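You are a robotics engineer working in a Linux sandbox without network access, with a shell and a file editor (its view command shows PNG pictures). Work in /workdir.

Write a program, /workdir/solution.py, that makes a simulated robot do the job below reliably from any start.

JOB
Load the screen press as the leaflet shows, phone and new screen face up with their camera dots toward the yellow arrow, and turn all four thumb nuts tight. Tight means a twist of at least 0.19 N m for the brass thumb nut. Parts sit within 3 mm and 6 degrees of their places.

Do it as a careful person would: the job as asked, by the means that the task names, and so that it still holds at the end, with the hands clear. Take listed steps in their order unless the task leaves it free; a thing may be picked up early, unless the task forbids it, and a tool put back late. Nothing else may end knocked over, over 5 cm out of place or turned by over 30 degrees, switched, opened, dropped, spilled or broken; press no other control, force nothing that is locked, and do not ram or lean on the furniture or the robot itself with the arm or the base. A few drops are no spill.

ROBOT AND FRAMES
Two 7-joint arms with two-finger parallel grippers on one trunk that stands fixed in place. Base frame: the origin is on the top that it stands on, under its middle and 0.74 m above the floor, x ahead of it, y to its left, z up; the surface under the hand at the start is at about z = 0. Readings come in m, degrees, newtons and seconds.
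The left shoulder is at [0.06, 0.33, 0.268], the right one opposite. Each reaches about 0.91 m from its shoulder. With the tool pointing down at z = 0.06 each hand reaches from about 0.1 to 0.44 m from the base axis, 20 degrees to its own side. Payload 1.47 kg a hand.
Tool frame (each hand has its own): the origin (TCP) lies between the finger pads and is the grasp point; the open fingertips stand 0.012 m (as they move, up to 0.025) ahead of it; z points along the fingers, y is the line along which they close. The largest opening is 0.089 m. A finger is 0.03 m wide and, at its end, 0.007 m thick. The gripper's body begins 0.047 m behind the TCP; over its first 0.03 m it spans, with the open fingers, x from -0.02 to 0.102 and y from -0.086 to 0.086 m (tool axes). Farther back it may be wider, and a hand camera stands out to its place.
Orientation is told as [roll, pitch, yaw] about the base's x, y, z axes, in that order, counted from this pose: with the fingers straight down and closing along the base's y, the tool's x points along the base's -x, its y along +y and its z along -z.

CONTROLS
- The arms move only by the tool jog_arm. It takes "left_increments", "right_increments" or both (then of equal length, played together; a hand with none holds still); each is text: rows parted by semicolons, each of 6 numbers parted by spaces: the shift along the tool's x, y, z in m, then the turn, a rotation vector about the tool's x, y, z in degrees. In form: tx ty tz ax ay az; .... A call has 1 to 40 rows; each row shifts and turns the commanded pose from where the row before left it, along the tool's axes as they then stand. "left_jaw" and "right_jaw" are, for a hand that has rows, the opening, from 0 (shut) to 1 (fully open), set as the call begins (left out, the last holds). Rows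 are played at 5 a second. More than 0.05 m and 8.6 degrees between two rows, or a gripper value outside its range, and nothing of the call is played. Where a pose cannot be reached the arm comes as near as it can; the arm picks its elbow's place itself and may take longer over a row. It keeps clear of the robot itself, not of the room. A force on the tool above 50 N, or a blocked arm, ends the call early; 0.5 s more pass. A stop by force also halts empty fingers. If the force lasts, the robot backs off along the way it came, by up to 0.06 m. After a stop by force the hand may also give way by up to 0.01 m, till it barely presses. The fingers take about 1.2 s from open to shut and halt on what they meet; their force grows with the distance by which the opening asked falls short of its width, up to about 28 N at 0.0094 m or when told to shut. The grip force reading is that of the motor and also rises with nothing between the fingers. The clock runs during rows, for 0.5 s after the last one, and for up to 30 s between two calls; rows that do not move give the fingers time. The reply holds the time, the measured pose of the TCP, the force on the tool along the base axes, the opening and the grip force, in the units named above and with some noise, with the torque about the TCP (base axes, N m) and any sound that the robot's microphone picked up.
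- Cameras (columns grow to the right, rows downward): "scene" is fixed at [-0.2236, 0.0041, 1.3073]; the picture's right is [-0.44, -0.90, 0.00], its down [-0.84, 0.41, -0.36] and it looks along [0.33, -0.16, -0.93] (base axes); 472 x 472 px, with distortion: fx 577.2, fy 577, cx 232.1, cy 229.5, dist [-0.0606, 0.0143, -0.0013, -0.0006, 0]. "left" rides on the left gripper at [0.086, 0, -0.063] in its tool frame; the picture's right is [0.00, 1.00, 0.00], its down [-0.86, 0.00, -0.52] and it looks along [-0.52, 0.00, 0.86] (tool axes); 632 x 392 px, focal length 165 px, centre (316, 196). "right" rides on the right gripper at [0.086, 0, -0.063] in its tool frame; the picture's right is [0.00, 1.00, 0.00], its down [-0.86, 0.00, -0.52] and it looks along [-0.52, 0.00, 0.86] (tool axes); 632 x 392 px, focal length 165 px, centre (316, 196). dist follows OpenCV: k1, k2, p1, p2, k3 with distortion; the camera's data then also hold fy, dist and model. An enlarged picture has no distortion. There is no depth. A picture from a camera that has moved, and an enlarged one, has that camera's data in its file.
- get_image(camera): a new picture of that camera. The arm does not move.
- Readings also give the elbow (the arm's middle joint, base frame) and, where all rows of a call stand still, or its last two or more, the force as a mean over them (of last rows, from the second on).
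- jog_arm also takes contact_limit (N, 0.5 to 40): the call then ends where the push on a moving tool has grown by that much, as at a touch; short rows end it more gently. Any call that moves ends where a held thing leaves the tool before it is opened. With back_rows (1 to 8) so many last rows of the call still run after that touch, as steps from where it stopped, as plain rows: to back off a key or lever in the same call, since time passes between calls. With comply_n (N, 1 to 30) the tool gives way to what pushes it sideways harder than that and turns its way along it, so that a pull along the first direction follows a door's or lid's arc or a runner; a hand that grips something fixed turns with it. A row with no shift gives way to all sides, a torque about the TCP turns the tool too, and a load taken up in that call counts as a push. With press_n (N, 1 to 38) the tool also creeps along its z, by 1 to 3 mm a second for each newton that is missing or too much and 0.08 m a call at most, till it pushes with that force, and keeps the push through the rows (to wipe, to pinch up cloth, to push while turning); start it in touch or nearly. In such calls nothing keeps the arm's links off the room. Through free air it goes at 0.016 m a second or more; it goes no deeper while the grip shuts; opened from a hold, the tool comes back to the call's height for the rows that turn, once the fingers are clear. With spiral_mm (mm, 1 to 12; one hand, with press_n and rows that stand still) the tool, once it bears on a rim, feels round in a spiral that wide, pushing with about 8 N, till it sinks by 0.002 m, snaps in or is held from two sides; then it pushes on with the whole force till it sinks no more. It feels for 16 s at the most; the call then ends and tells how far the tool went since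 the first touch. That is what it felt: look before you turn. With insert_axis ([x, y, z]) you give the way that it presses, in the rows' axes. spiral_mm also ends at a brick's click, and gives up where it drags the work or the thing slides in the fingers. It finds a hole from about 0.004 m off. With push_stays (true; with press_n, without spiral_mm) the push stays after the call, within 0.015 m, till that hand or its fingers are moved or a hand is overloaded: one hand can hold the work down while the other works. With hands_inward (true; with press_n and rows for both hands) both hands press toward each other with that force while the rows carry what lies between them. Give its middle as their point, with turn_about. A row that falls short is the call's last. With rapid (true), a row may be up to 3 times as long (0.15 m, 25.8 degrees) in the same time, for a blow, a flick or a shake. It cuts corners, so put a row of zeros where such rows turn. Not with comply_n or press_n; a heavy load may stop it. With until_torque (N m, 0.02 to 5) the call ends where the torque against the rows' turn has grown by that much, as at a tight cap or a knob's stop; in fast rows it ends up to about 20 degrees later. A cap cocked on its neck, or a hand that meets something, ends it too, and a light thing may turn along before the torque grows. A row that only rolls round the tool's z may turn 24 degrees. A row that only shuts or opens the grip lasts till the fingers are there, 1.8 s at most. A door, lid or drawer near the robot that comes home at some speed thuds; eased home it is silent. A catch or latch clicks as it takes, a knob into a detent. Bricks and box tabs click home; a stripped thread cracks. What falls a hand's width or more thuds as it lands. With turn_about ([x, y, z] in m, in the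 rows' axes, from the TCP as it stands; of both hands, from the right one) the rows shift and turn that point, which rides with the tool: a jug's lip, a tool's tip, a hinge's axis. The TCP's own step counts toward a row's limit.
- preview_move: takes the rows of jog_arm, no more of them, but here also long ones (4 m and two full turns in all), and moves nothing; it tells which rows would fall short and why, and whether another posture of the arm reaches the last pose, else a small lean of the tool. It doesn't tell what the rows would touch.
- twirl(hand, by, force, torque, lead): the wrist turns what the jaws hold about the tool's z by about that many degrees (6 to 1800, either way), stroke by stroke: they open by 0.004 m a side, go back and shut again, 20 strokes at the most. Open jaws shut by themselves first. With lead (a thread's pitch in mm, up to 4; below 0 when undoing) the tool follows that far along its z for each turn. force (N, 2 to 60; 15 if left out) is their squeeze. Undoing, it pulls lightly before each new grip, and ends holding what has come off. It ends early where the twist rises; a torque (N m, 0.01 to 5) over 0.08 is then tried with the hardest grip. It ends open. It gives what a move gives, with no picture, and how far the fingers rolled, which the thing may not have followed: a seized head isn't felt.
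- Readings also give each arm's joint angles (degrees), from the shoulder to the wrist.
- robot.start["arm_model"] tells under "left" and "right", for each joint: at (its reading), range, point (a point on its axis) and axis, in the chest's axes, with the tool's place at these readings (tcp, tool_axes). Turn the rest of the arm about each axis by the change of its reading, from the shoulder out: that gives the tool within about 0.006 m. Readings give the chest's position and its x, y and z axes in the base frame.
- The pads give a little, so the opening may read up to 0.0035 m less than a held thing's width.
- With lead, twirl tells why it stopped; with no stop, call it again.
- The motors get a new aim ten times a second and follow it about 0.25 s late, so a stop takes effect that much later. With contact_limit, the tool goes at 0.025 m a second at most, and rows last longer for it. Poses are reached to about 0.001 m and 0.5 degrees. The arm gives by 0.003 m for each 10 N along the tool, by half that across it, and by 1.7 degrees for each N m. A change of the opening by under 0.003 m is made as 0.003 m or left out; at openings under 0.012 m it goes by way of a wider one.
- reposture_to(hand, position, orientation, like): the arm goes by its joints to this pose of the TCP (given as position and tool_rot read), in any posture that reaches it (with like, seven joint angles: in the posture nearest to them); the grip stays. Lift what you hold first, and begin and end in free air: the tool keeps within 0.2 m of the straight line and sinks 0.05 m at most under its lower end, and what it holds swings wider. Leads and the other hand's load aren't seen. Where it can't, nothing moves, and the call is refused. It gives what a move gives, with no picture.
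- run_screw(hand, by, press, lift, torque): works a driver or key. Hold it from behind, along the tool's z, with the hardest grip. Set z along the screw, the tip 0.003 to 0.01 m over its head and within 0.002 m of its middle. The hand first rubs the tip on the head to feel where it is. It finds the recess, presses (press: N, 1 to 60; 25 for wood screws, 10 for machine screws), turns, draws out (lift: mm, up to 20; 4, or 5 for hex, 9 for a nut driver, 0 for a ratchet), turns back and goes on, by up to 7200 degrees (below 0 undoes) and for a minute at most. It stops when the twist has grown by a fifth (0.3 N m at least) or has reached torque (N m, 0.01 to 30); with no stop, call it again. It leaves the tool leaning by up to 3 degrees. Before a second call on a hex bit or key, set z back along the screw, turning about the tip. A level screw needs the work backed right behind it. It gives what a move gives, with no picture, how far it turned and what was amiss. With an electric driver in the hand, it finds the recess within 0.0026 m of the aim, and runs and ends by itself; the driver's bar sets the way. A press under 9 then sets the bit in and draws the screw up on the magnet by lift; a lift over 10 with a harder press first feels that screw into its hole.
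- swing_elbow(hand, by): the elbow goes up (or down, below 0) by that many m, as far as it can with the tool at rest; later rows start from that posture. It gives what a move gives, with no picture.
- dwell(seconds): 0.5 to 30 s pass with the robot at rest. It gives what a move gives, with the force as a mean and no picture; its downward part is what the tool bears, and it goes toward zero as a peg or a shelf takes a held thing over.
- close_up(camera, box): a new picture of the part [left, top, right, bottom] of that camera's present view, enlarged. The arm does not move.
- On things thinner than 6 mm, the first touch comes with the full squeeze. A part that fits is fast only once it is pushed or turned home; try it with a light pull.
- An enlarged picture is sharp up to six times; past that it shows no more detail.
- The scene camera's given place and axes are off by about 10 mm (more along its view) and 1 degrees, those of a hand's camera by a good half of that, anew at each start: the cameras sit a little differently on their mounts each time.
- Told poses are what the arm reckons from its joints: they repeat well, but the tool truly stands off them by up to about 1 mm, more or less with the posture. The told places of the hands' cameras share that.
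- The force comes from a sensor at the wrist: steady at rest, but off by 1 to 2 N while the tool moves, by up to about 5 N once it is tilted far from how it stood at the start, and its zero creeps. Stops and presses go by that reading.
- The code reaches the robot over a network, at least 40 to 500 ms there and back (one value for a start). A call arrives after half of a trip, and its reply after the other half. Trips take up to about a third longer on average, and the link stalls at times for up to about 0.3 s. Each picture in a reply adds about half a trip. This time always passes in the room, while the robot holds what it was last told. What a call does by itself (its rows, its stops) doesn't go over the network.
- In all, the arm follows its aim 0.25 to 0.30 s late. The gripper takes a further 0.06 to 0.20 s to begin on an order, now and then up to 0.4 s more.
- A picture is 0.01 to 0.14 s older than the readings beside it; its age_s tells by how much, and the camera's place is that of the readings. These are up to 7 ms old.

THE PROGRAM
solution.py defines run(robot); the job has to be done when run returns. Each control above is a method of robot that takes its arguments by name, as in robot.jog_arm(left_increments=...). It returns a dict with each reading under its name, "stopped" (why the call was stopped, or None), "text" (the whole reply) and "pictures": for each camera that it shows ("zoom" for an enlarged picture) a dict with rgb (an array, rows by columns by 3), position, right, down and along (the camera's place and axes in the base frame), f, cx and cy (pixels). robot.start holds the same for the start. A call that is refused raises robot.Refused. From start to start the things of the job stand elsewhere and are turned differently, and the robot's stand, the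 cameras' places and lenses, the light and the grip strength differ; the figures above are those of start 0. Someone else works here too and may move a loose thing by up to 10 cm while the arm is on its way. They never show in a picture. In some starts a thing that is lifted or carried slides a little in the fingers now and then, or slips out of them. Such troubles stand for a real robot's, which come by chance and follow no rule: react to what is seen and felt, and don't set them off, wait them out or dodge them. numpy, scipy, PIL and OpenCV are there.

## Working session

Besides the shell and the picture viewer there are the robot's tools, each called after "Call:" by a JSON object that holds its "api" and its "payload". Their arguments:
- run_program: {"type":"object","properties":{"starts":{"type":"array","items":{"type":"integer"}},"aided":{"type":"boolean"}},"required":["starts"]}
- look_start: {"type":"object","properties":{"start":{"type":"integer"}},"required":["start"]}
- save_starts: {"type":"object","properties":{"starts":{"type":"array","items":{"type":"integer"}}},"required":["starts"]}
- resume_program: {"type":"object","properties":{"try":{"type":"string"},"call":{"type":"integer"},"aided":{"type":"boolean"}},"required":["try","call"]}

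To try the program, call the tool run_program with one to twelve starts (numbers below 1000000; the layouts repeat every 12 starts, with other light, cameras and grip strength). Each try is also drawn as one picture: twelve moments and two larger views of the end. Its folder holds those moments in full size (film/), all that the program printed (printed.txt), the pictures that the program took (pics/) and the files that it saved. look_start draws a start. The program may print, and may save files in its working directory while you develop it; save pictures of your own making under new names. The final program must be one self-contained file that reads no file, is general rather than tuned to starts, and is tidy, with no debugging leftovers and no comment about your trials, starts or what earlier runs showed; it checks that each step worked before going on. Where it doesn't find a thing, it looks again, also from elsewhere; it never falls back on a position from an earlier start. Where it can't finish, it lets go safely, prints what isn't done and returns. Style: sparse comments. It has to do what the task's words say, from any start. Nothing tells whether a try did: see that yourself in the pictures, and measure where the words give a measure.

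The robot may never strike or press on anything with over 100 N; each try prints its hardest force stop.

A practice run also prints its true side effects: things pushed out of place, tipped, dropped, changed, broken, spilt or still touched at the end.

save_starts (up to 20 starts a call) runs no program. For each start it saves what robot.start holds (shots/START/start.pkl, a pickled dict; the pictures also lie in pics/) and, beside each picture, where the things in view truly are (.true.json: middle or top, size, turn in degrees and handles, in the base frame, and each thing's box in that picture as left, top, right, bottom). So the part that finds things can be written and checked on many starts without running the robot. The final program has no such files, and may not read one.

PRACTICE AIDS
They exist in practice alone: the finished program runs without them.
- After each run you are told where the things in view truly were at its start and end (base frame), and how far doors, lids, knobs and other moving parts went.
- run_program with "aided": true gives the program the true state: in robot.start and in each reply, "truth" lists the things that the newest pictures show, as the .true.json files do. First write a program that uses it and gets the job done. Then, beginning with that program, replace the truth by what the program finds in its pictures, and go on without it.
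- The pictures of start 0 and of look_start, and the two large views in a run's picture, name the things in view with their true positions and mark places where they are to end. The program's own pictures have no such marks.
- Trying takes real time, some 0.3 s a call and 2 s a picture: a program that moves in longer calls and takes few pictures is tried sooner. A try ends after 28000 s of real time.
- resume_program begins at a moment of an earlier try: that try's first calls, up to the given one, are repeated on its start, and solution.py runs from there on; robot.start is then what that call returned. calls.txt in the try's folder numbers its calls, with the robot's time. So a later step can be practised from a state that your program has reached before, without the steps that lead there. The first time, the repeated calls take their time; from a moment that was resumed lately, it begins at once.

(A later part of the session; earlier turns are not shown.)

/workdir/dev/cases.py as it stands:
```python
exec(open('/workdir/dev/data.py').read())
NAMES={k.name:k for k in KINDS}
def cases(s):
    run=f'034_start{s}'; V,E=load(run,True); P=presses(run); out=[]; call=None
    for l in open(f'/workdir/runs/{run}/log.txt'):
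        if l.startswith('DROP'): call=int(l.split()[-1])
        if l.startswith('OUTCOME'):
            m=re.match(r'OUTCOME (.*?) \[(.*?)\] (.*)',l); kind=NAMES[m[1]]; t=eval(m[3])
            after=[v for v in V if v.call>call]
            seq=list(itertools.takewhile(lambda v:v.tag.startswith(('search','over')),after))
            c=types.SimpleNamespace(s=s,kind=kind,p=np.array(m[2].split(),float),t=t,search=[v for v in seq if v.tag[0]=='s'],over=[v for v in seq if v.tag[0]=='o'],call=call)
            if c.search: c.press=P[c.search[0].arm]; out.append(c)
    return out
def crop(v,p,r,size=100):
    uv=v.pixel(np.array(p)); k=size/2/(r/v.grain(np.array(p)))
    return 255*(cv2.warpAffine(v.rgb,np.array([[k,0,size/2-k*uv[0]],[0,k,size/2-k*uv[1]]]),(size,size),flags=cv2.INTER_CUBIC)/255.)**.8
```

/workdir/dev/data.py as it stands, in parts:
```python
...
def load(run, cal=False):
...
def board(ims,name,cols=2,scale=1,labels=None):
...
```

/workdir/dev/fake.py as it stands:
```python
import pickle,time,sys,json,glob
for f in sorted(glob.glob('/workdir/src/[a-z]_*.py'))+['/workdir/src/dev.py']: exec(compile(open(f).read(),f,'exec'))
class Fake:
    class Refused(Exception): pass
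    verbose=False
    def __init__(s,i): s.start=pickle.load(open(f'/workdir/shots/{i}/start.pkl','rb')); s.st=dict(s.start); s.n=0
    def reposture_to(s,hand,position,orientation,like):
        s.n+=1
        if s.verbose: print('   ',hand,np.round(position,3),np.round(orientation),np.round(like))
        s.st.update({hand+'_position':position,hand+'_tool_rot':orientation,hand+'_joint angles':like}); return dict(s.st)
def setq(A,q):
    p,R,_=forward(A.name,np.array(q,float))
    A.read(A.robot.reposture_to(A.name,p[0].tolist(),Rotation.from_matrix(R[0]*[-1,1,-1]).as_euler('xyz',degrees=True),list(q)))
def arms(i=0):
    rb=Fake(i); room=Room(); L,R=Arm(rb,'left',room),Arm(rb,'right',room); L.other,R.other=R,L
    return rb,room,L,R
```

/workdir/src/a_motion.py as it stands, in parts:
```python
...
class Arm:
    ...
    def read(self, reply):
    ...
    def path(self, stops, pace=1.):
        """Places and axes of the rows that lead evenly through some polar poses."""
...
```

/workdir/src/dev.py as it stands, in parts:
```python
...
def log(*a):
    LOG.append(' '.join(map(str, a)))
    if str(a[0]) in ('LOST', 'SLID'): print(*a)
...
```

```bash
cd /workdir && grep -n -B14 "AUDIT 4 \[(" runs/035_start70/log.txt | cut -c1-200 | grep -v "truth\|search\|over"; cat > dev/t36.py <<'E'
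exec(open('dev/data.py').read())
V,E=load('035_start70',True)
A=[v for v in V if v.tag=='audit']; print([v.call for v in A])
A=[v for v in A if 535<v.call<560]
board([255*(v.rgb/255.)**.7 for v in A],'a',2,1,[v.call for v in A])
E
python dev/t36.py
```

```text
114-  seen left [0.1979 0.0483 0.0165] [1.1 0.1 0.2] 0.88 2 1
115-  near [-1. -0. -0.] [-0.1  0.1  0.6] 0.91 [-0.1  0.   0.2] 0.86 [ 36. -10.  31. 160.  11.  29.  55.]
116-   held [ 1.1 -0.4 -0.8] [0.  0.5 0. ] 0.91 0.0579
117-DROP phone [ 0.227 -0.098  0.124] call 518
118-TROUBLE forced drop
119-LOST phone [ 0.23   -0.1472  0.1256]
122-PRESS [ 0.2312 -0.1719  0.016 ] 0.1 0.93 2
123-  check bed mat [0.1 0.8 0. ] 0.0 0.89 True
124-  peg [(167, np.int64(4)), (-58, np.int64(2)), (6, np.int64(1)), (67, np.int64(0))]
125-  peg [(164, np.int64(4)), (-74, np.int64(4)), (13, np.int64(2)), (82, np.int64(4))]
126-  peg [(-167, np.int64(1)), (-98, np.int64(2)), (-16, np.int64(2)), (106, np.int64(3))]
127-  peg [(-174, np.int64(3)), (-113, np.int64(0)), (-13, np.int64(4)), (121, np.int64(3))]
128:AUDIT 4 [('bed mat', array([0.   , 0.   , 0.002])), ('red peg', array([-0.066, -0.018,  0.006])), ('red peg', array([0.026, 0.034, 0.006])), ('red peg', array([0.066, 0.018, 0.006]))]
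--
240-   mark 0 [0. 0.] 0.95
241-STOP 968 jog_arm stopped in row 3 (right hand): the held thing left the tool; the commanded pose is now the measured one
242-TROUBLE stopped in row 3 (right hand): the held thing left the tool; the commanded pose is now the measured one
243-LOST bed mat [ 0.2312 -0.1718  0.0719]
248-PRESS [ 0.2312 -0.1719  0.016 ] 0.1 0.95 2
249-  check bed mat [ 1.3 -0.2  0.3] 0.3 0.78 True
250-  peg [(163, np.int64(4)), (-73, np.int64(4)), (13, np.int64(2)), (82, np.int64(4))]
251-  peg [(-174, np.int64(4)), (-113, np.int64(0)), (-13, np.int64(2)), (121, np.int64(1))]
252-  peg [(165, np.int64(4)), (-58, np.int64(3)), (6, np.int64(1)), (67, np.int64(0))]
253-  peg [(-168, np.int64(1)), (-98, np.int64(3)), (-16, np.int64(3)), (106, np.int64(3))]
254:AUDIT 4 [('bed mat', array([0.   , 0.   , 0.002])), ('red peg', array([-0.066, -0.018,  0.006])), ('red peg', array([0.026, 0.034, 0.006]))]
[207, 210, 213, 216, 389, 392, 395, 398, 541, 544, 547, 550, 771, 774, 777, 780, 940, 943, 946, 949, 997, 1000, 1003, 1006, 1137, 1140, 1143, 1146]
```

View /workdir/v/a.png

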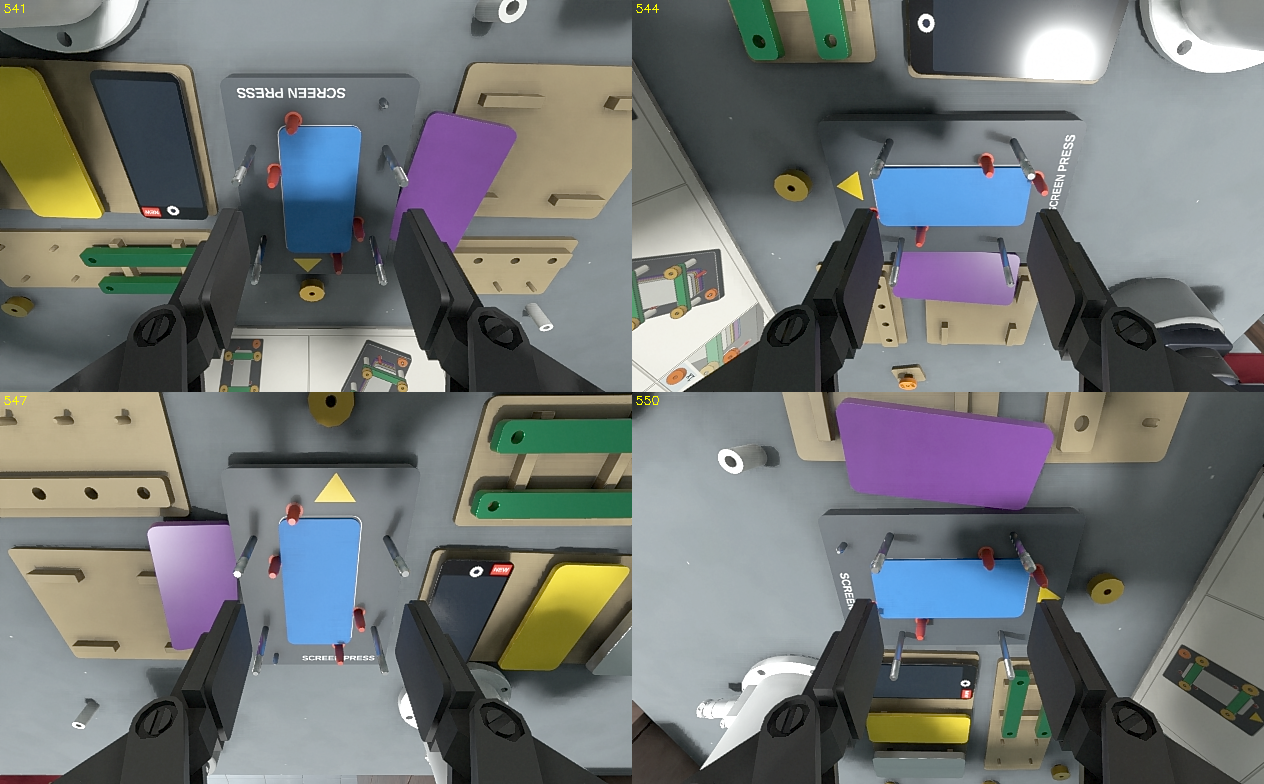

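```bash
cd /workdir && for r in runs/02[6-9]* runs/03[0-4]*; do f=$r/log.txt; [ -f $f ] || f=$r/printed.txt; n=$(grep -c "seated" $f); echo "$(basename $r) seated=$n $(grep -A3 'STOP.*held thing left\|TROUBLE.*held thing left\|slipped out' $f | grep LOST | sed 's/LOST//; s/\[ *[-0-9.]* *[-0-9.]* *//; s/ *\]//' | tr '\n' ';') | $(grep -c 'held thing left' $f) $(grep SLID $f | tr '\n' ' ')"; done
```

```text
026_start25 seated=0  | 0 
026_start27 seated=15  | 0 
027_start27 seated=0  | 0 
028_start27 seated=0  | 0 
029_start27 seated=0  | 0 
030_start36 seated=20  | 0 
030_start37 seated=20  | 0 
030_start38 seated=7  cushion pad 0.2894; | 2 
030_start39 seated=20  | 0 
030_start40 seated=16  thumb nut 0.1127; | 2 
030_start41 seated=20  thumb nut 0.125; | 2 
030_start42 seated=7  cushion pad 0.2659; | 2 
030_start43 seated=20  | 0 
030_start44 seated=18  | 0 
030_start45 seated=20  | 0 
030_start46 seated=10  | 0 
030_start47 seated=17  | 0 
031_start1 seated=0  | 0 
032_start48 seated=20  phone 0.1656; phone 0.1259; cross bar 0.1253; | 6 SLID [-0.1  1.1  1.3] 4.339671850574866 SLID [ 2.4 -0.3  0.7] 5.978261010155886 SLID [-1.6 -0.8  1.9] 1.7729148935796744 
032_start49 seated=20  | 0 
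033_start50 seated=4  | 3 
033_start51 seated=1  | 0 
033_start52 seated=8  | 0 
033_start53 seated=3  | 0 
033_start54 seated=3  red peg 0.1068; | 2 
033_start55 seated=2  | 0 
033_start56 seated=3  | 0 
033_start57 seated=3  | 0 
033_start58 seated=4  | 0 
033_start59 seated=2  | 0 
033_start60 seated=0  | 0 
033_start61 seated=2  | 1 
034_start62 seated=0  | 2 
034_start63 seated=0  | 0 
034_start64 seated=0  | 2 
034_start65 seated=0  | 1 
034_start66 seated=0  | 0 
034_start67 seated=0  | 2 
034_start68 seated=0  | 0 
034_start69 seated=0  | 0 
```

```bash
cd /workdir && grep -n "held \|take \|DROP\|LOST\|STOP" runs/035_start70/log.txt | cut -c1-160; cat > dev/t36.py <<'E'
exec(open('dev/data.py').read())
V,E=load('035_start70',True)
A=[v for v in V if v.tag in('gripped bed mat','carried bed mat')]; print([(v.call,v.tag) for v in A])
board([255*(v.rgb/255.)**.7 for v in A[:9]],'a',3,.67,[(v.call,v.tag) for v in A])
E
python dev/t36.py
```

```text
24:DROP red peg [ 0.19  -0.19   0.126] call 148
26:LOST red peg [ 0.2005 -0.2     0.1251]
33:  take right [-90.  -0.   0.] [ 0.   0.  24.3] 0.008 0.0208 False [114. -19. -56. 156. 154. -38. -10.]
75:   held [ 1.3 -0.5 -1.5] [0.  0.9 0.2] 0.69 0.0579
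76:DROP bed mat [ 0.204 -0.068  0.125] call 357
78:LOST bed mat [ 0.2185 -0.1191  0.1243]
90:  take right [179.  -5.   0.] [-0.  0. 19.] 0.058 0.0707 True [175. -56. -92. 140. 115. -67. 129.]
91:   held [3.1 0.6 1.8] [-0.   0.1 -0.6] 0.85 0.0582
92:STOP 412 jog_arm stopped in row 25 (right hand): the held thing left the tool; the commanded pose is now the measured one
93:TROUBLE stopped in row 25 (right hand): the held thing left the tool; the commanded pose is now the measured one
94:LOST bed mat [ 0.2853 -0.5883  0.1242]
100:  take right [-178.    0.   12.] [ 0. -0. 19.] 0.0581 0.071 False [  93.  -50. -112.  118.  124.  -68.   10.]
101:   held [-0.2  0.5 -0.9] [0.  0.1 0.4] 0.84 0.0579
106:  take right [180.  -0.  -0.] [ 0.   0.  20.4] 0.058 0.071 True [  62.  -48. -104.  128.  119.  -56.   -4.]
107:   held [0.6 0.7 0.7] [-0.   0.1 -0.2] 0.88 0.0579
108:   held [0.7 0.8 1.7] [-0.  -1.1 -0.1] 0.74 0.0579
116:   held [ 1.1 -0.4 -0.8] [0.  0.5 0. ] 0.91 0.0579
117:DROP phone [ 0.227 -0.098  0.124] call 518
119:LOST phone [ 0.23   -0.1472  0.1256]
166:  take right [ 0. -0. -0.] [ 0.   0.  20.4] 0.058 0.0707 True [147. -59. -81. 156. 112. -65. -60.]
168:   held [-0.1  0.8 -0.5] [0.  0.4 0.2] 0.76 0.0579
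220:  take right [179.  -0.  -0.] [ 0.   0.  20.4] 0.058 0.071 True [  61.  -50. -103.  129.  118.  -57.   -3.]
221:   held [0.3 0.8 1. ] [-0.   0.  -0.1] 0.86 0.0579
222:STOP 912 jog_arm stopped in row 21 (right hand): the held thing left the tool; the commanded pose is now the measured one
223:TROUBLE stopped in row 21 (right hand): the held thing left the tool; the commanded pose is now the measured one
224:LOST bed mat [ 0.322  -0.2789  0.1247]
236:  take right [118.   0.   0.] [ 0.  0. 19.] 0.058 0.071 True [120. -33. -96. 141. 132. -46. 122.]
238:   held [ 0.5  0.8 -0.1] [-0.   0.4 -0.1] 0.74 0.0579
239:   held [ 0.6  0.7 -0.4] [0.  0.7 0.3] 0.77 0.0579
241:STOP 968 jog_arm stopped in row 3 (right hand): the held thing left the tool; the commanded pose is now the measured one
242:TROUBLE stopped in row 3 (right hand): the held thing left the tool; the commanded pose is now the measured one
243:LOST bed mat [ 0.2312 -0.1718  0.0719]
272:  take right [-0. -0.  0.] [ 0.   0.  20.4] 0.058 0.071 True [147. -60. -81. 156. 111. -66. -59.]
274:   held [ 2.2  0.9 -0.8] [0.  0.4 0.1] 0.78 0.0579
300:  take right [-0. -0. -0.] [ 0.   0.  20.4] 0.058 0.071 True [  80.  -28. -132.  124.  147.  -41.  150.]
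301:   held [1.3 0.8 0.8] [-0.  -0.2  0.1] 0.84 0.0579
302:   held [1.3 0.7 0.8] [0.  0.4 0.1] 0.79 0.0579
[(354, 'gripped bed mat'), (409, 'gripped bed mat'), (446, 'gripped bed mat'), (478, 'gripped bed mat'), (482, 'carried bed mat'), (727, 'gripped bed mat'), (909, 'gripped bed mat'), (962, 'gripped bed mat'), (966, 'carried bed mat'), (1093, 'gripped bed mat'), (1158, 'gripped bed mat'), (1162, 'carried bed mat')]
```

View /workdir/v/a.png

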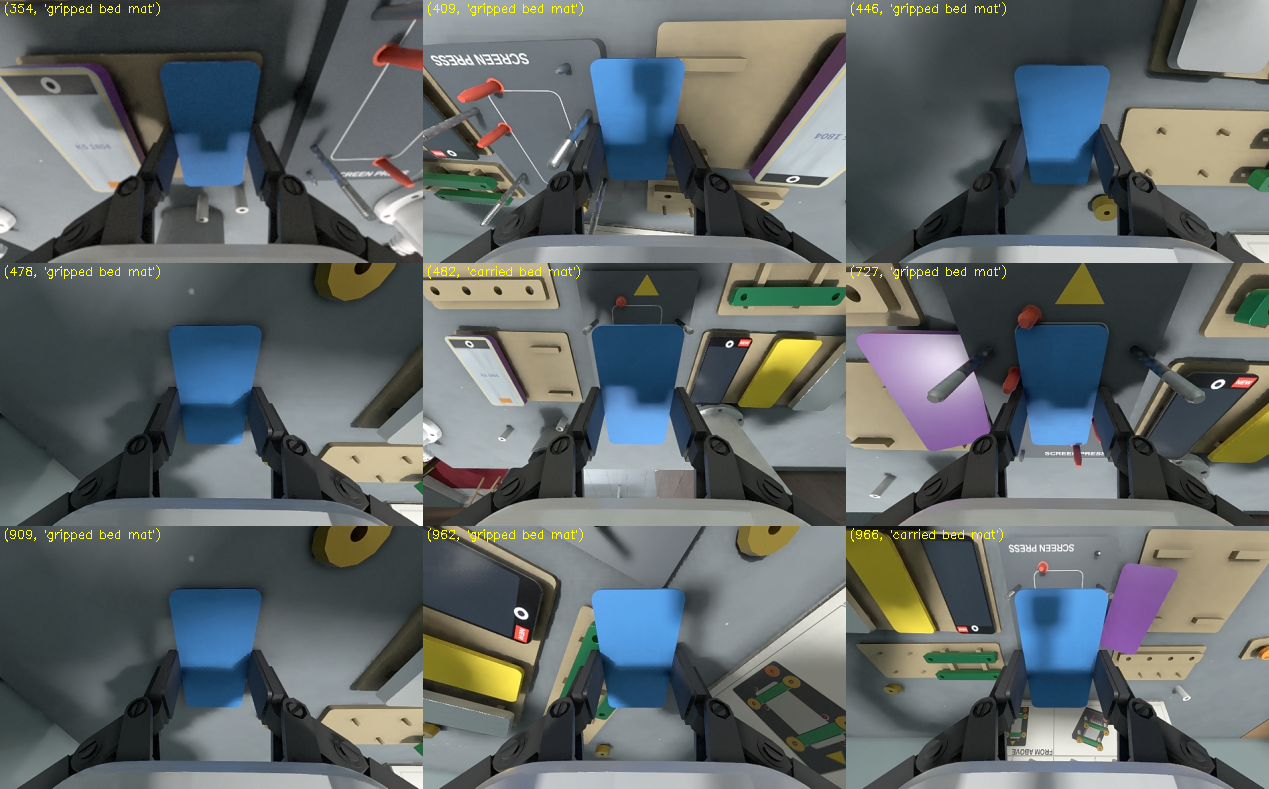

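```bash
cd /workdir && cat > dev/t37.py <<'E'
import glob,re,os,collections
K=('red peg','bed mat','phone','new screen','cushion pad','pressure plate','white sleeve','cross bar','thumb nut','job token')
for r in sorted(glob.glob('runs/03[0-9]*')+glob.glob('runs/04*')):
    f=r+'/log.txt' if os.path.exists(r+'/log.txt') else r+'/printed.txt'
    kind=None; z=None; out=[]; n=0; forced=False
    for l in open(f):
        for k in K:
            if l.startswith(k+' '): kind=k; z=None; n+=1
        m=re.match(r'   (lower \w+|spiral) \[(.*?)\]',l)
        if m: z=float(m[2].split()[2])
        if l.startswith('  seated') and z is not None and z>1.6: out.append(f'{kind.split()[-1]} slid {z}')
        if l.startswith('TROUBLE') and ('held thing left' in l or 'slipped' in l): out.append(f'{kind.split()[-1]} OUT')
    print(r[5:],n,out)
E
python dev/t37.py
```

```text
030_start36 29 []
030_start37 22 []
030_start38 16 ['pad OUT']
030_start39 26 []
030_start40 26 ['nut OUT']
030_start41 31 ['nut OUT']
030_start42 8 ['pad OUT']
030_start43 33 []
030_start44 31 []
030_start45 23 []
030_start46 29 []
030_start47 27 []
031_start1 0 []
032_start48 23 ['phone OUT', 'phone OUT', 'bar OUT']
032_start49 20 []
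033_start50 70 []
033_start51 63 []
033_start52 82 ['screen slid 4.0']
033_start53 50 []
033_start54 26 ['peg OUT']
033_start55 82 []
033_start56 27 []
033_start57 66 []
033_start58 21 []
033_start59 27 ['peg slid 2.5']
033_start60 10 []
033_start61 93 []
034_start62 20 ['phone OUT']
034_start63 20 []
034_start64 19 ['nut OUT']
034_start65 20 []
034_start66 20 []
034_start67 20 ['nut OUT']
034_start68 20 []
034_start69 20 []
035_start70 16 ['mat OUT', 'mat OUT', 'mat OUT']
```

```bash
cd /workdir && cat > dev/t38.py <<'E'
exec(open('dev/cases.py').read())
ims=[];lab=[]; n=collections.Counter()
for s in range(62,70):
    for c in cases(s):
        if not c.kind.round:
            print(s,c.kind.name,c.p,c.t) if not c.t or c.t[2]>16 else 0
            n[c.kind.name]+=1
            if c.t and c.t[2]>16:
                for v in (c.search+c.over)[:4]: ims.append(crop(v,c.t[0],.1,200)); lab.append(f'{s} {c.t[2]}')
print(n)
board(ims,'a',8,1,lab)
E
python dev/t38.py
```

```text
63 phone [ 0.224 -0.147  0.125] ([0.216, -0.081, 0.019], 90.0, 148, [0.0, 0.037])
64 phone [ 0.233 -0.172  0.126] ([0.22, -0.097, 0.022], -90.0, 42, [-0.001, 0.045])
64 bed mat [ 0.232 -0.171  0.125] ([0.223, -0.142, 0.041], -92.0, 58, [0.016, 0.067])
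66 cross bar [ 0.309 -0.211  0.124] ([0.318, -0.244, 0.023], -95.0, 33, [0.004, 0.042])
Counter({'cross bar': 16, 'pressure plate': 8, 'phone': 7, 'cushion pad': 5, 'bed mat': 4, 'new screen': 3})
```

View /workdir/v/a.png

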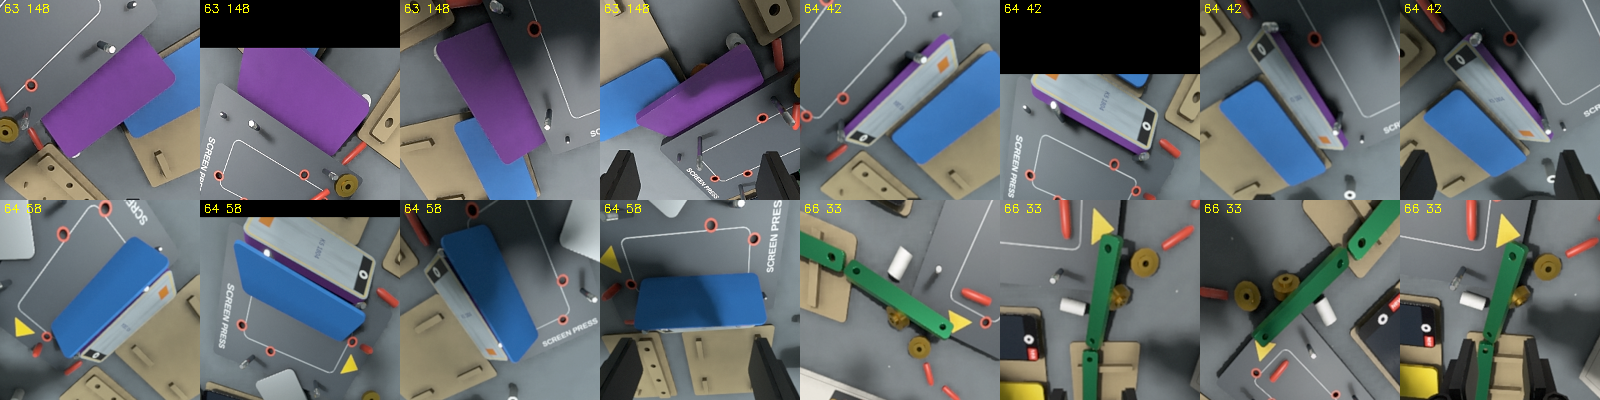

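```bash
cd /workdir; wc -l src/* dev/drops.py; cat build.sh; cat src/a_motion.py
```

```text
   419 src/a_motion.py
    95 src/b_camera.py
   311 src/c_parts.py
   294 src/d_find.py
    53 src/dev.py
   848 src/e_job.py
    39 dev/drops.py
  2059 total
#!/bin/bash
cd /workdir
if [ "$1" = final ]; then cat src/[a-z]_*.py | grep -v '#DEV' | sed -E 's/^    (.*)  #DEDENT$/\1/' > solution.py
else cat src/[a-z]_*.py src/dev.py $1 > solution.py; fi
python -m py_compile solution.py && wc -l solution.py
"""Load the screen press as its leaflet shows and tighten the four thumb nuts."""
import collections
import contextlib
import functools
import itertools
import math
import re

import cv2
import numpy as np
from scipy.ndimage import gaussian_filter1d, map_coordinates
from scipy.optimize import least_squares
from scipy.spatial.transform import Rotation

UP = np.array([0., 0., 1.])
OPEN = .0889
HOVER = .125
CLUTTER = .066
Pose = collections.namedtuple('Pose', 'p R')


class Trouble(Exception):
    """A step did not work, but may be tried again."""


class Unreachable(Trouble):
    """The arm has no way to a pose."""


class Hopeless(Exception):
    """The job cannot go on."""


def unit(v):
    return v / np.linalg.norm(v, axis=-1, keepdims=True)


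def wrap(a):
    return (a + 180) % 360 - 180


def turn(axis, degrees):
    return Rotation.from_rotvec(np.radians(degrees) * np.asarray(axis, float)).as_matrix()


def angle_of(R):
    return math.degrees(Rotation.from_matrix(R).magnitude())


def heading(v):
    return math.degrees(math.atan2(v[1], v[0]))


def level(degrees):
    return np.array([math.cos(math.radians(degrees)), math.sin(math.radians(degrees)), 0.])


def tool_axes(side, lean=0.):
    """Fingers down and the camera toward the heading `side`; `lean` tips the body that way too."""
    return turn(UP, side) @ turn([0, 1, 0], lean) @ np.diag([1., -1., -1.])


def tip_depth(opening):
    """How far the fingertips stand ahead of the TCP."""
    return math.sqrt(.055 ** 2 - (.0355 - (OPEN - opening) / 2) ** 2) - .0300


# ---------------------------------------------------------------- kinematics

SHOULDER = {'left': np.array([.06, .33, .268]), 'right': np.array([.06, -.33, .268])}
SENSE = {'left': -1, 'right': 1}
UPPER, FORE = np.array([.0525, 0, .293]), np.array([-.0775, 0, .3425])
WRIST_OFFSET, HAND_LENGTH = .076, .2468
LOW = np.array([-175, -116, -175, -3, -175, -95, -175.])
HIGH = np.array([175, 118, 175, 181, 175, 178, 175.])
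PLAIN, FOLDED = (0, 25, -25), (-150, -142, -160, -168, -130, -115)
HOME = {'left': np.array([.33, .36, .18]), 'right': np.array([.28, -.54, .18])}


def forward(name, q):
    """TCP, tool axes and balls (x, y, z, radius) round the links, for rows of joint angles."""
    q = np.radians(np.atleast_2d(q))
    R, frames = np.eye(3), []
    for j in range(7):
        R = R @ Rotation.from_rotvec(q[:, j, None] * ([0, 1, 0] if j % 2 else SENSE[name] * UP)).as_matrix()
        frames.append(R)
    shoulder = SHOULDER[name]
    elbow = shoulder + frames[2] @ UPPER
    wrist = elbow + frames[3] @ FORE
    neck = wrist - WRIST_OFFSET * frames[5][:, :, 0]
    links = ((shoulder, 0, [(0, s * .045, 0, .06) for s in (-1, 1)]),
             (shoulder, 2, [(0, 0, z, .058) for z in (.1, .2)]),
             (elbow, 3, [(0, s * .045, 0, .058) for s in (-1, 1)] + [(-.0775, 0, z, .052) for z in (.06, .15, .24)]),
             (wrist, 4, [(0, s * .045, 0, .05) for s in (-1, 1)]),
             (neck, 6, [(0, 0, z, .045) for z in (0, .05, .1)]))
    balls = [np.c_[base + frames[j] @ b[:3], np.full(len(q), b[3])] for base, j, some in links for b in some]
    return neck + HAND_LENGTH * R[:, :, 2], R * [-1, -1, 1], np.stack(balls, 1)


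def inverse(name, p, R, swivel):
    """Joint angles for a pose. The wrist stands `swivel` degrees round the tool from the shoulder's side."""
    sense, z = SENSE[name], R[:, 2]
    neck = p - HAND_LENGTH * z
    back = (SHOULDER[name] - neck) * [1, 1, 0]
    aside = turn(-z, swivel * sense) @ unit(back - z * (back @ z))
    wrist, axis6 = neck + WRIST_OFFSET * aside, np.cross(z, aside)
    span = np.linalg.norm(wrist - SHOULDER[name])
    upper, fore = np.linalg.norm(UPPER), np.linalg.norm(FORE)
    if not abs(upper - fore) < span < upper + fore:
        return []
    line = (wrist - SHOULDER[name]) / span
    bend = math.acos((span ** 2 + fore ** 2 - upper ** 2) / (2 * span * fore)) + math.atan2(-FORE[0], FORE[2])
    flat = line - axis6 * (line @ axis6)
    c = math.cos(bend) / np.linalg.norm(flat)
    if abs(c) > 1:
        return []
    across = math.sqrt(1 - c * c) * np.cross(axis6, unit(flat))
    axis5 = c * unit(flat) - across * np.sign(across[2])
    axis4 = unit(np.cross(line, axis5))
    elbow = wrist - FORE[2] * axis5 - FORE[0] * np.cross(axis4, axis5)
    axis3 = turn(axis4, -math.degrees(math.atan2(UPPER[0], UPPER[2]))) @ unit(elbow - SHOULDER[name])

    def angle(a, b, axis):
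        return math.degrees(math.atan2(np.cross(a, b) @ axis, a @ b))

    rest = [angle(axis3, axis5, axis4) % 360, sense * angle(axis4, axis6, axis5), angle(axis5, z, axis6),
            sense * angle(axis6, -R[:, 1], z)]
    axis2 = unit(np.cross(UP, axis3))
    found = [np.r_[sense * angle(np.array([0, 1., 0]), a, UP), angle(UP, axis3, a), sense * angle(a, axis4, axis3), rest]
             for a in (-axis2, axis2)]
    q = min(found, key=lambda q: abs(q[0]) + abs(q[2]))
    return [q] if (q > LOW + 4).all() and (q < HIGH - [5, 5, 5, 3, 5, 5, 8]).all() else []


def finger_points(opening):
    tip, y = tip_depth(opening), opening / 2
    side = [(x, y + t, tip - up) for x in np.linspace(-.015, .015, 7)
            for t, up in ((.001, 0), (.007, 0), (.007, .007), (.0125, .013), (.0125, .025), (.0125, .036), (.019, .046))]
    return np.array([(a, s * b, c) for a, b, c in side for s in (-1, 1)])


def body_points(opening):
    points = [(x * half, y, z) for half, z in ((.02, -.042), (.026, -.07), (.034, -.1))
              for x in (-1, 1) for y in np.linspace(-.052, .052, 5)]
    points += [(0, s * (.054 + .37 * opening), -.035 - .35 * opening) for s in (-1, 1)]
    points += [(x, y, z) for x, z in ((.075, -.055), (.102, -.047), (.106, -.075), (.09, -.12), (.06, -.13))
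               for y in (-.018, .018)]
    points += [(-.055, y, z) for y in (-.015, .015) for z in (-.08, -.12)]
    return np.array(points)


def box_distance(P, middle, half):
    d = np.abs(P - middle) - half
    return np.linalg.norm(np.maximum(d, 0), axis=-1) + np.minimum(d.max(-1), 0)


def post_distance(P, xy, radius, top):
    d = np.stack([np.linalg.norm(P[..., :2] - xy[:2], axis=-1) - radius, P[..., 2] - top], -1)
    return np.linalg.norm(np.maximum(d, 0), axis=-1) + np.minimum(d.max(-1), 0)


def trunk_distance(P):
    """Distance from the robot's mast, and from the columns of its arms with the space that it keeps round them."""
    x, y, z = np.moveaxis(P, -1, 0)
    gaps = [np.hypot(x + .015 + .25 * np.maximum(z - .125, 0), y) - .024, post_distance(P, np.zeros(2), .052, .05),
            post_distance(P, np.zeros(2), .042, .09), box_distance(P, [-.019, 0, .106], [.091, .027, .022])]
    for base in SHOULDER.values():
        guard = np.minimum(post_distance(P, base, .08, .1), post_distance(P, base, .069, .13))
        gaps += [post_distance(P, base, .065, .014), post_distance(P, base, .048, .33), np.maximum(guard, .033 - z),
                 box_distance(P, base * [1, 1, 0] + [-.06, 0, .02], [.045, .03, .03])]
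    return np.min(gaps, 0)


class Room:
    """What stands fixed round the arms."""
    LEAFLET_WIDTH, LEAFLET_HEIGHT, LEAFLET_SLOPE = .43, .262, 58.

    def __init__(self):
        self.leaflet = None

    def leaflet_distance(self, P):
        foot, facing, half = (np.array([.43, -.15, 0]), 0., .33) if self.leaflet is None else self.leaflet
        d = (P - foot) @ turn(UP, facing)
        slope = level(self.LEAFLET_SLOPE)
        d = np.stack([d[..., 2] * slope[0] - d[..., 0] * slope[1], np.abs(d[..., 1]) - half,
                      d[..., 2] - self.LEAFLET_HEIGHT], -1)
        return np.linalg.norm(np.maximum(d, 0), axis=-1) + np.minimum(d.max(-1), 0)

    def distance(self, P):
        """Distance from the walls, the furniture behind and the leaflet."""
        x, y, z = np.moveaxis(P, -1, 0)
        return np.min([.625 - x, y + .82, .56 - y, np.maximum(x + .15, z - .36), self.leaflet_distance(P)], 0)

    def shows(self, camera, P):
        """Whether points lie on the bench with nothing fixed in front of them."""
        ray = P[..., None, :] + np.linspace(0, .8, 12)[:, None] * (camera - P[..., None, :])
        gap = np.minimum(self.distance(ray), trunk_distance(ray)).min(-1)
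        return (gap > 0) & (P[..., 0] > -.13) & (P[..., 1] < .325)


def row_text(rows):
    return '; '.join(' '.join('%.6f' % v for v in row) for row in rows)


class Arm:
    def __init__(self, robot, name, room):
        self.robot, self.name, self.room = robot, name, room
        self.other = None
        self.load = np.empty((0, 3))
        self.parked = forward(name, self.home_posture(PLAIN if name == 'left' else FOLDED))[2][0]
        self.read(robot.start)
        self.jaw = self.opening

    def read(self, reply):
        name = self.name
        self.reply = reply
        self.p = np.array(reply[name + '_position'], float)
        self.R = Rotation.from_euler('xyz', reply[name + '_tool_rot'], degrees=True).as_matrix() * [-1, 1, -1]
        self.q = np.array(reply[name + '_joint angles'], float)
        self.opening = reply[name + '_opening']
        self.force = np.array(reply.get(name + '_mean force', reply[name + '_force']), float)
        self.torque = np.array(reply[name + '_wrist_torque'], float)
        return reply

    @property
    def pose(self):
        return Pose(self.p, self.R)

    def distance(self, P):
        """Distance of points from the room, the trunk and the other arm, which waits at its home."""
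        balls = self.other.parked
        other = (np.linalg.norm(P[..., None, :] - balls[:, :3], axis=-1) - balls[:, 3]).min(-1) - .04
        return np.min([self.room.distance(P) - .008, trunk_distance(P), other], 0)

    def hand_points(self, p, R, opening):
        points = np.r_[body_points(opening), finger_points(opening)[::5], self.load]
        return p[:, None] + points @ R.transpose(0, 2, 1)

    def clearance(self, q, opening):
        """Least distance from anything, for each row of joint angles."""
        p, R, balls = forward(self.name, q)
        P, links = self.hand_points(p, R, opening), balls[:, 4:]
        heights = links[..., 2] + np.eye(links.shape[1])[-1] * .025 - CLUTTER
        fixed = (np.minimum(self.distance(links[..., :3]), heights) - links[..., 3]).min(1)
        end = np.concatenate([np.dstack([P, np.zeros(P.shape[:2])]), balls[:, 9:]], 1)
        own = np.linalg.norm(end[:, :, None, :3] - balls[:, None, :4, :3], axis=-1) - end[..., 3:] - balls[:, None, :4, 3]
        fore = np.linalg.norm(P[:, :, None] - balls[:, None, 6:9, :3], axis=-1) - balls[:, None, 6:9, 3]
        return np.min([self.distance(P).min(1), fixed, own.min((1, 2)) + .004, fore.min((1, 2)) + .004], 0)

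    def posture(self, poses, wrists, opening=None):
        """A posture for the first pose from which the others can be reached as well; or None."""
        for swivel in wrists:
            found = []
            for p, R in poses:
                found += inverse(self.name, p, R, swivel)
            if len(found) == len(poses) and np.ptp(found, axis=0)[6] < 90:
                if self.clearance(np.array(found), opening or self.opening).min() > 0:
                    return found[0]

    @staticmethod
    def wrists_of(q):
        return FOLDED if abs(q[4]) > 90 else PLAIN

    def polar(self, pose):
        """A pose as bearing and distance from the shoulder, height, the camera's heading and the tool's tilt."""
        d, tilt = pose.p - SHOULDER[self.name], Rotation.align_vectors(pose.R[:, 2], -UP)[0]
        return np.r_[heading(d), np.hypot(*d[:2]), pose.p[2], heading(tilt.inv().apply(pose.R[:, 0])),
                     tilt.as_rotvec(degrees=True)[:2]]

    def last_joint(self, state):
        """About where the last joint would stand at a polar pose."""
        d = state - self.polar(self.pose)
        return self.q[6] - SENSE[self.name] * (d[3] - d[0])

    def path(self, stops, pace=1.):
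        """Places and axes of the rows that lead evenly through some polar poses."""
        states = []
        for a, b in zip(stops, stops[1:]):
            d = b - a
            length = np.linalg.norm([math.radians(d[0]) * max(a[1], b[1]), d[1], d[2]])
            states += list(np.linspace(a, b, int(max(length / .035, np.linalg.norm(d[3:]) / 7.8) / pace) + 2)[1:])
        places = [SHOULDER[self.name] * [1, 1, 0] + s[1] * level(s[0]) + s[2] * UP for s in states]
        return np.array(places), np.array([turn([s[4], s[5], 0], 1) @ tool_axes(s[3]) for s in states])

    def gaps(self, stops):
        """The clearance of the hand along a path."""
        return self.distance(self.hand_points(*self.path([stops[0]] + stops), self.opening)).min(1)

    def ways_out(self, state):
        """Lists of polar poses that lead from one into the open."""
        x, y, z = self.path([state, state])[0][0]
        wide = self.polar(Pose(np.array([np.clip(x, .26, .31), y, max(z, HOVER)]), tool_axes(0)))
        outward = state + [0, max(0, .2 - state[1]), 0, 0, 0, 0]
        return [[]] + [first + [wide + [0, 0, 0, state[3] + along, 0, 0]]
                       for first in ([], [outward]) for along in {0, round(wide[0] - state[0])}]

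    def routes(self, goal, last_joint):
        """The clear routes to a pose, the shorter ones first."""
        start, end = self.polar(self.pose), self.polar(goal)
        end[3] += 360 * round(SENSE[self.name] * (self.last_joint(end) - last_joint) / 360)
        routes = [[start, *a, *b[::-1], end] for a in self.ways_out(start) for b in self.ways_out(end)]
        for stops in sorted(routes, key=lambda stops: len(self.path(stops, 2)[0]) + len(stops)):
            if all(abs(self.last_joint(stop)) < 178 for stop in stops[1:-1]):
                gaps = self.gaps(stops)
                if gaps.min() > min(.008, gaps[0] - .001, gaps[-1] - .001):
                    yield stops

    def can_follow(self, places, axes):
        """Whether the robot itself finds all these poses in reach."""
        text = self.robot.preview_move(**{self.name + '_increments': row_text(self.rows(places, axes))})['text']
        if 'fall short' in text: log('preview', self.name, self.q.round(), len(places), places[-1].round(3), round(heading(axes[-1][:, 0])), text[:REFUSAL].replace('\n', ' '))  #DEV
        return 'fall short' not in text

    def try_routes(self, goal, last_joint, then=()):
        for stops in itertools.islice(self.routes(goal, last_joint), 3):
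            places, axes = self.path(stops, 3)
            if self.can_follow([*places, *then], [*axes] + [goal.R] * len(then)):
                stopped = self.follow(*self.path(stops, 1 if not len(self.load) else .8))['stopped']
                if stopped:
                    raise Trouble(stopped)
                if np.linalg.norm(self.p - goal.p) > .005: log('fell short', self.name, self.q, goal.p, self.p)  #DEV
                return np.linalg.norm(self.p - goal.p) < .01
        return False

    def travel(self, goal, q, then=()):
        """Go through free air to a pose for which q is a posture, provided that the places `then` are in reach from it."""
        wrists = self.wrists_of(q)
        if wrists is self.wrists_of(self.q) and self.try_routes(goal, q[6], then):
            return
        if not (self.reposture(wrists) and self.try_routes(goal, q[6], then)):
            raise Unreachable('the %s arm finds no way' % self.name)

    def park(self, last_joint=None):
        if last_joint is None and np.linalg.norm(self.p - HOME[self.name]) < .02:
            return
        last_joint = np.clip(self.q[6], -120, 120) if last_joint is None else last_joint
        home = self.polar(Pose(HOME[self.name], tool_axes(0)))
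        goal = Pose(HOME[self.name], tool_axes(SENSE[self.name] * (self.last_joint(home) - last_joint)))
        if not self.try_routes(goal, last_joint):
            self.go(np.r_[self.p[:2], max(self.p[2], goal.p[2])])
            self.swing(self.home_posture(self.wrists_of(self.q)))

    def home_posture(self, wrists):
        side = heading(HOME[self.name] - SHOULDER[self.name]) + wrists[0] * SENSE[self.name]
        return inverse(self.name, HOME[self.name], tool_axes(side), wrists[0])[0]

    def reposture(self, wrists):
        """Take up the standard posture in the open; tells whether that changed anything."""
        q = self.home_posture(wrists)
        if np.abs(q - self.q).max() < 10:
            return False
        self.park(q[6])
        self.swing(q)
        return True

    def swing(self, q):
        """Go by the joints to a posture, in short stretches where the robot refuses a long one."""
        (p,), (R,), _ = forward(self.name, q)
        angles = Rotation.from_matrix(R * [-1, 1, -1]).as_euler('xyz', degrees=True)
        try:
            self.read(self.robot.reposture_to(hand=self.name, position=p.tolist(), orientation=angles.tolist(), like=q.tolist()))
        except self.robot.Refused:
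            log('refused', self.name, self.q.round(), q.round(), p.round(3))  #DEV
            if np.abs(q - self.q).max() < 25:
                raise Unreachable('the %s arm is refused its way' % self.name) from None
            self.swing((self.q + q) / 2)
            self.swing(q)
        if np.abs(q - self.q).max() > 25: log('other posture', self.name, q.round(), self.q)  #DEV
        if self.reply['stopped']:
            raise Trouble(self.reply['stopped'])

    def jog(self, rows, **options):
        return self.read(self.robot.jog_arm(**{self.name + '_increments': row_text(rows)}, **options))

    def rows(self, places, axes):
        poses = [self.pose, *zip(places, axes)]
        return [np.r_[(b - a) @ A, Rotation.from_matrix(A.T @ B).as_rotvec(degrees=True)]
                for (a, A), (b, B) in zip(poses, poses[1:])]

    def follow(self, places, axes, rest=1, **options):
        """Jog through a row of poses."""
        rows = self.rows(places, axes) + [np.zeros(6)] * rest
        for first in range(0, len(rows), 40):
            if self.jog(rows[first:first + 40], **options)['stopped']:
                break
        return self.reply

    def roll(self, degrees):
        """Turn the tool about its own axis."""
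        count = int(abs(degrees) / 16) + 1
        if self.jog([[0, 0, 0, 0, 0, degrees / count]] * count + [np.zeros(6)])['stopped']:
            raise Trouble(self.reply['stopped'])

    def move(self, p, R=None, step=.03, **options):
        """Go in a straight line; returns why the move was stopped, if it was."""
        spin = np.zeros(3) if R is None else Rotation.from_matrix(self.R.T @ R).as_rotvec(degrees=True)
        n = int(max(np.linalg.norm(p - self.p) / step, np.linalg.norm(spin) / 7)) + 1
        shares = np.arange(1, n + 1) / n
        return self.follow([self.p + t * (p - self.p) for t in shares], [self.R @ turn(spin, t) for t in shares],
                           **options)['stopped']

    def go(self, p, R=None, **options):
        stopped = self.move(p, R, **options)
        if stopped or np.linalg.norm(self.p - p) > .005:
            raise Trouble(stopped or 'the %s arm fell short' % self.name)

    def settle(self, p, R, within=.0002):
        for _ in range(4):
            if np.linalg.norm(self.p - p) < within and angle_of(self.R.T @ R) < .25:
                break
            self.go(p, R, rest=2)

    def rest(self):
        self.jog([np.zeros(6)] * 3)

    def grip(self, opening):
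        self.jaw = float(np.clip(opening, 0, OPEN))
        rows = 3 + int(abs(self.opening - self.jaw) / .014)
        self.jog([np.zeros(6)] * rows, **{self.name + '_jaw': self.jaw / OPEN})
```

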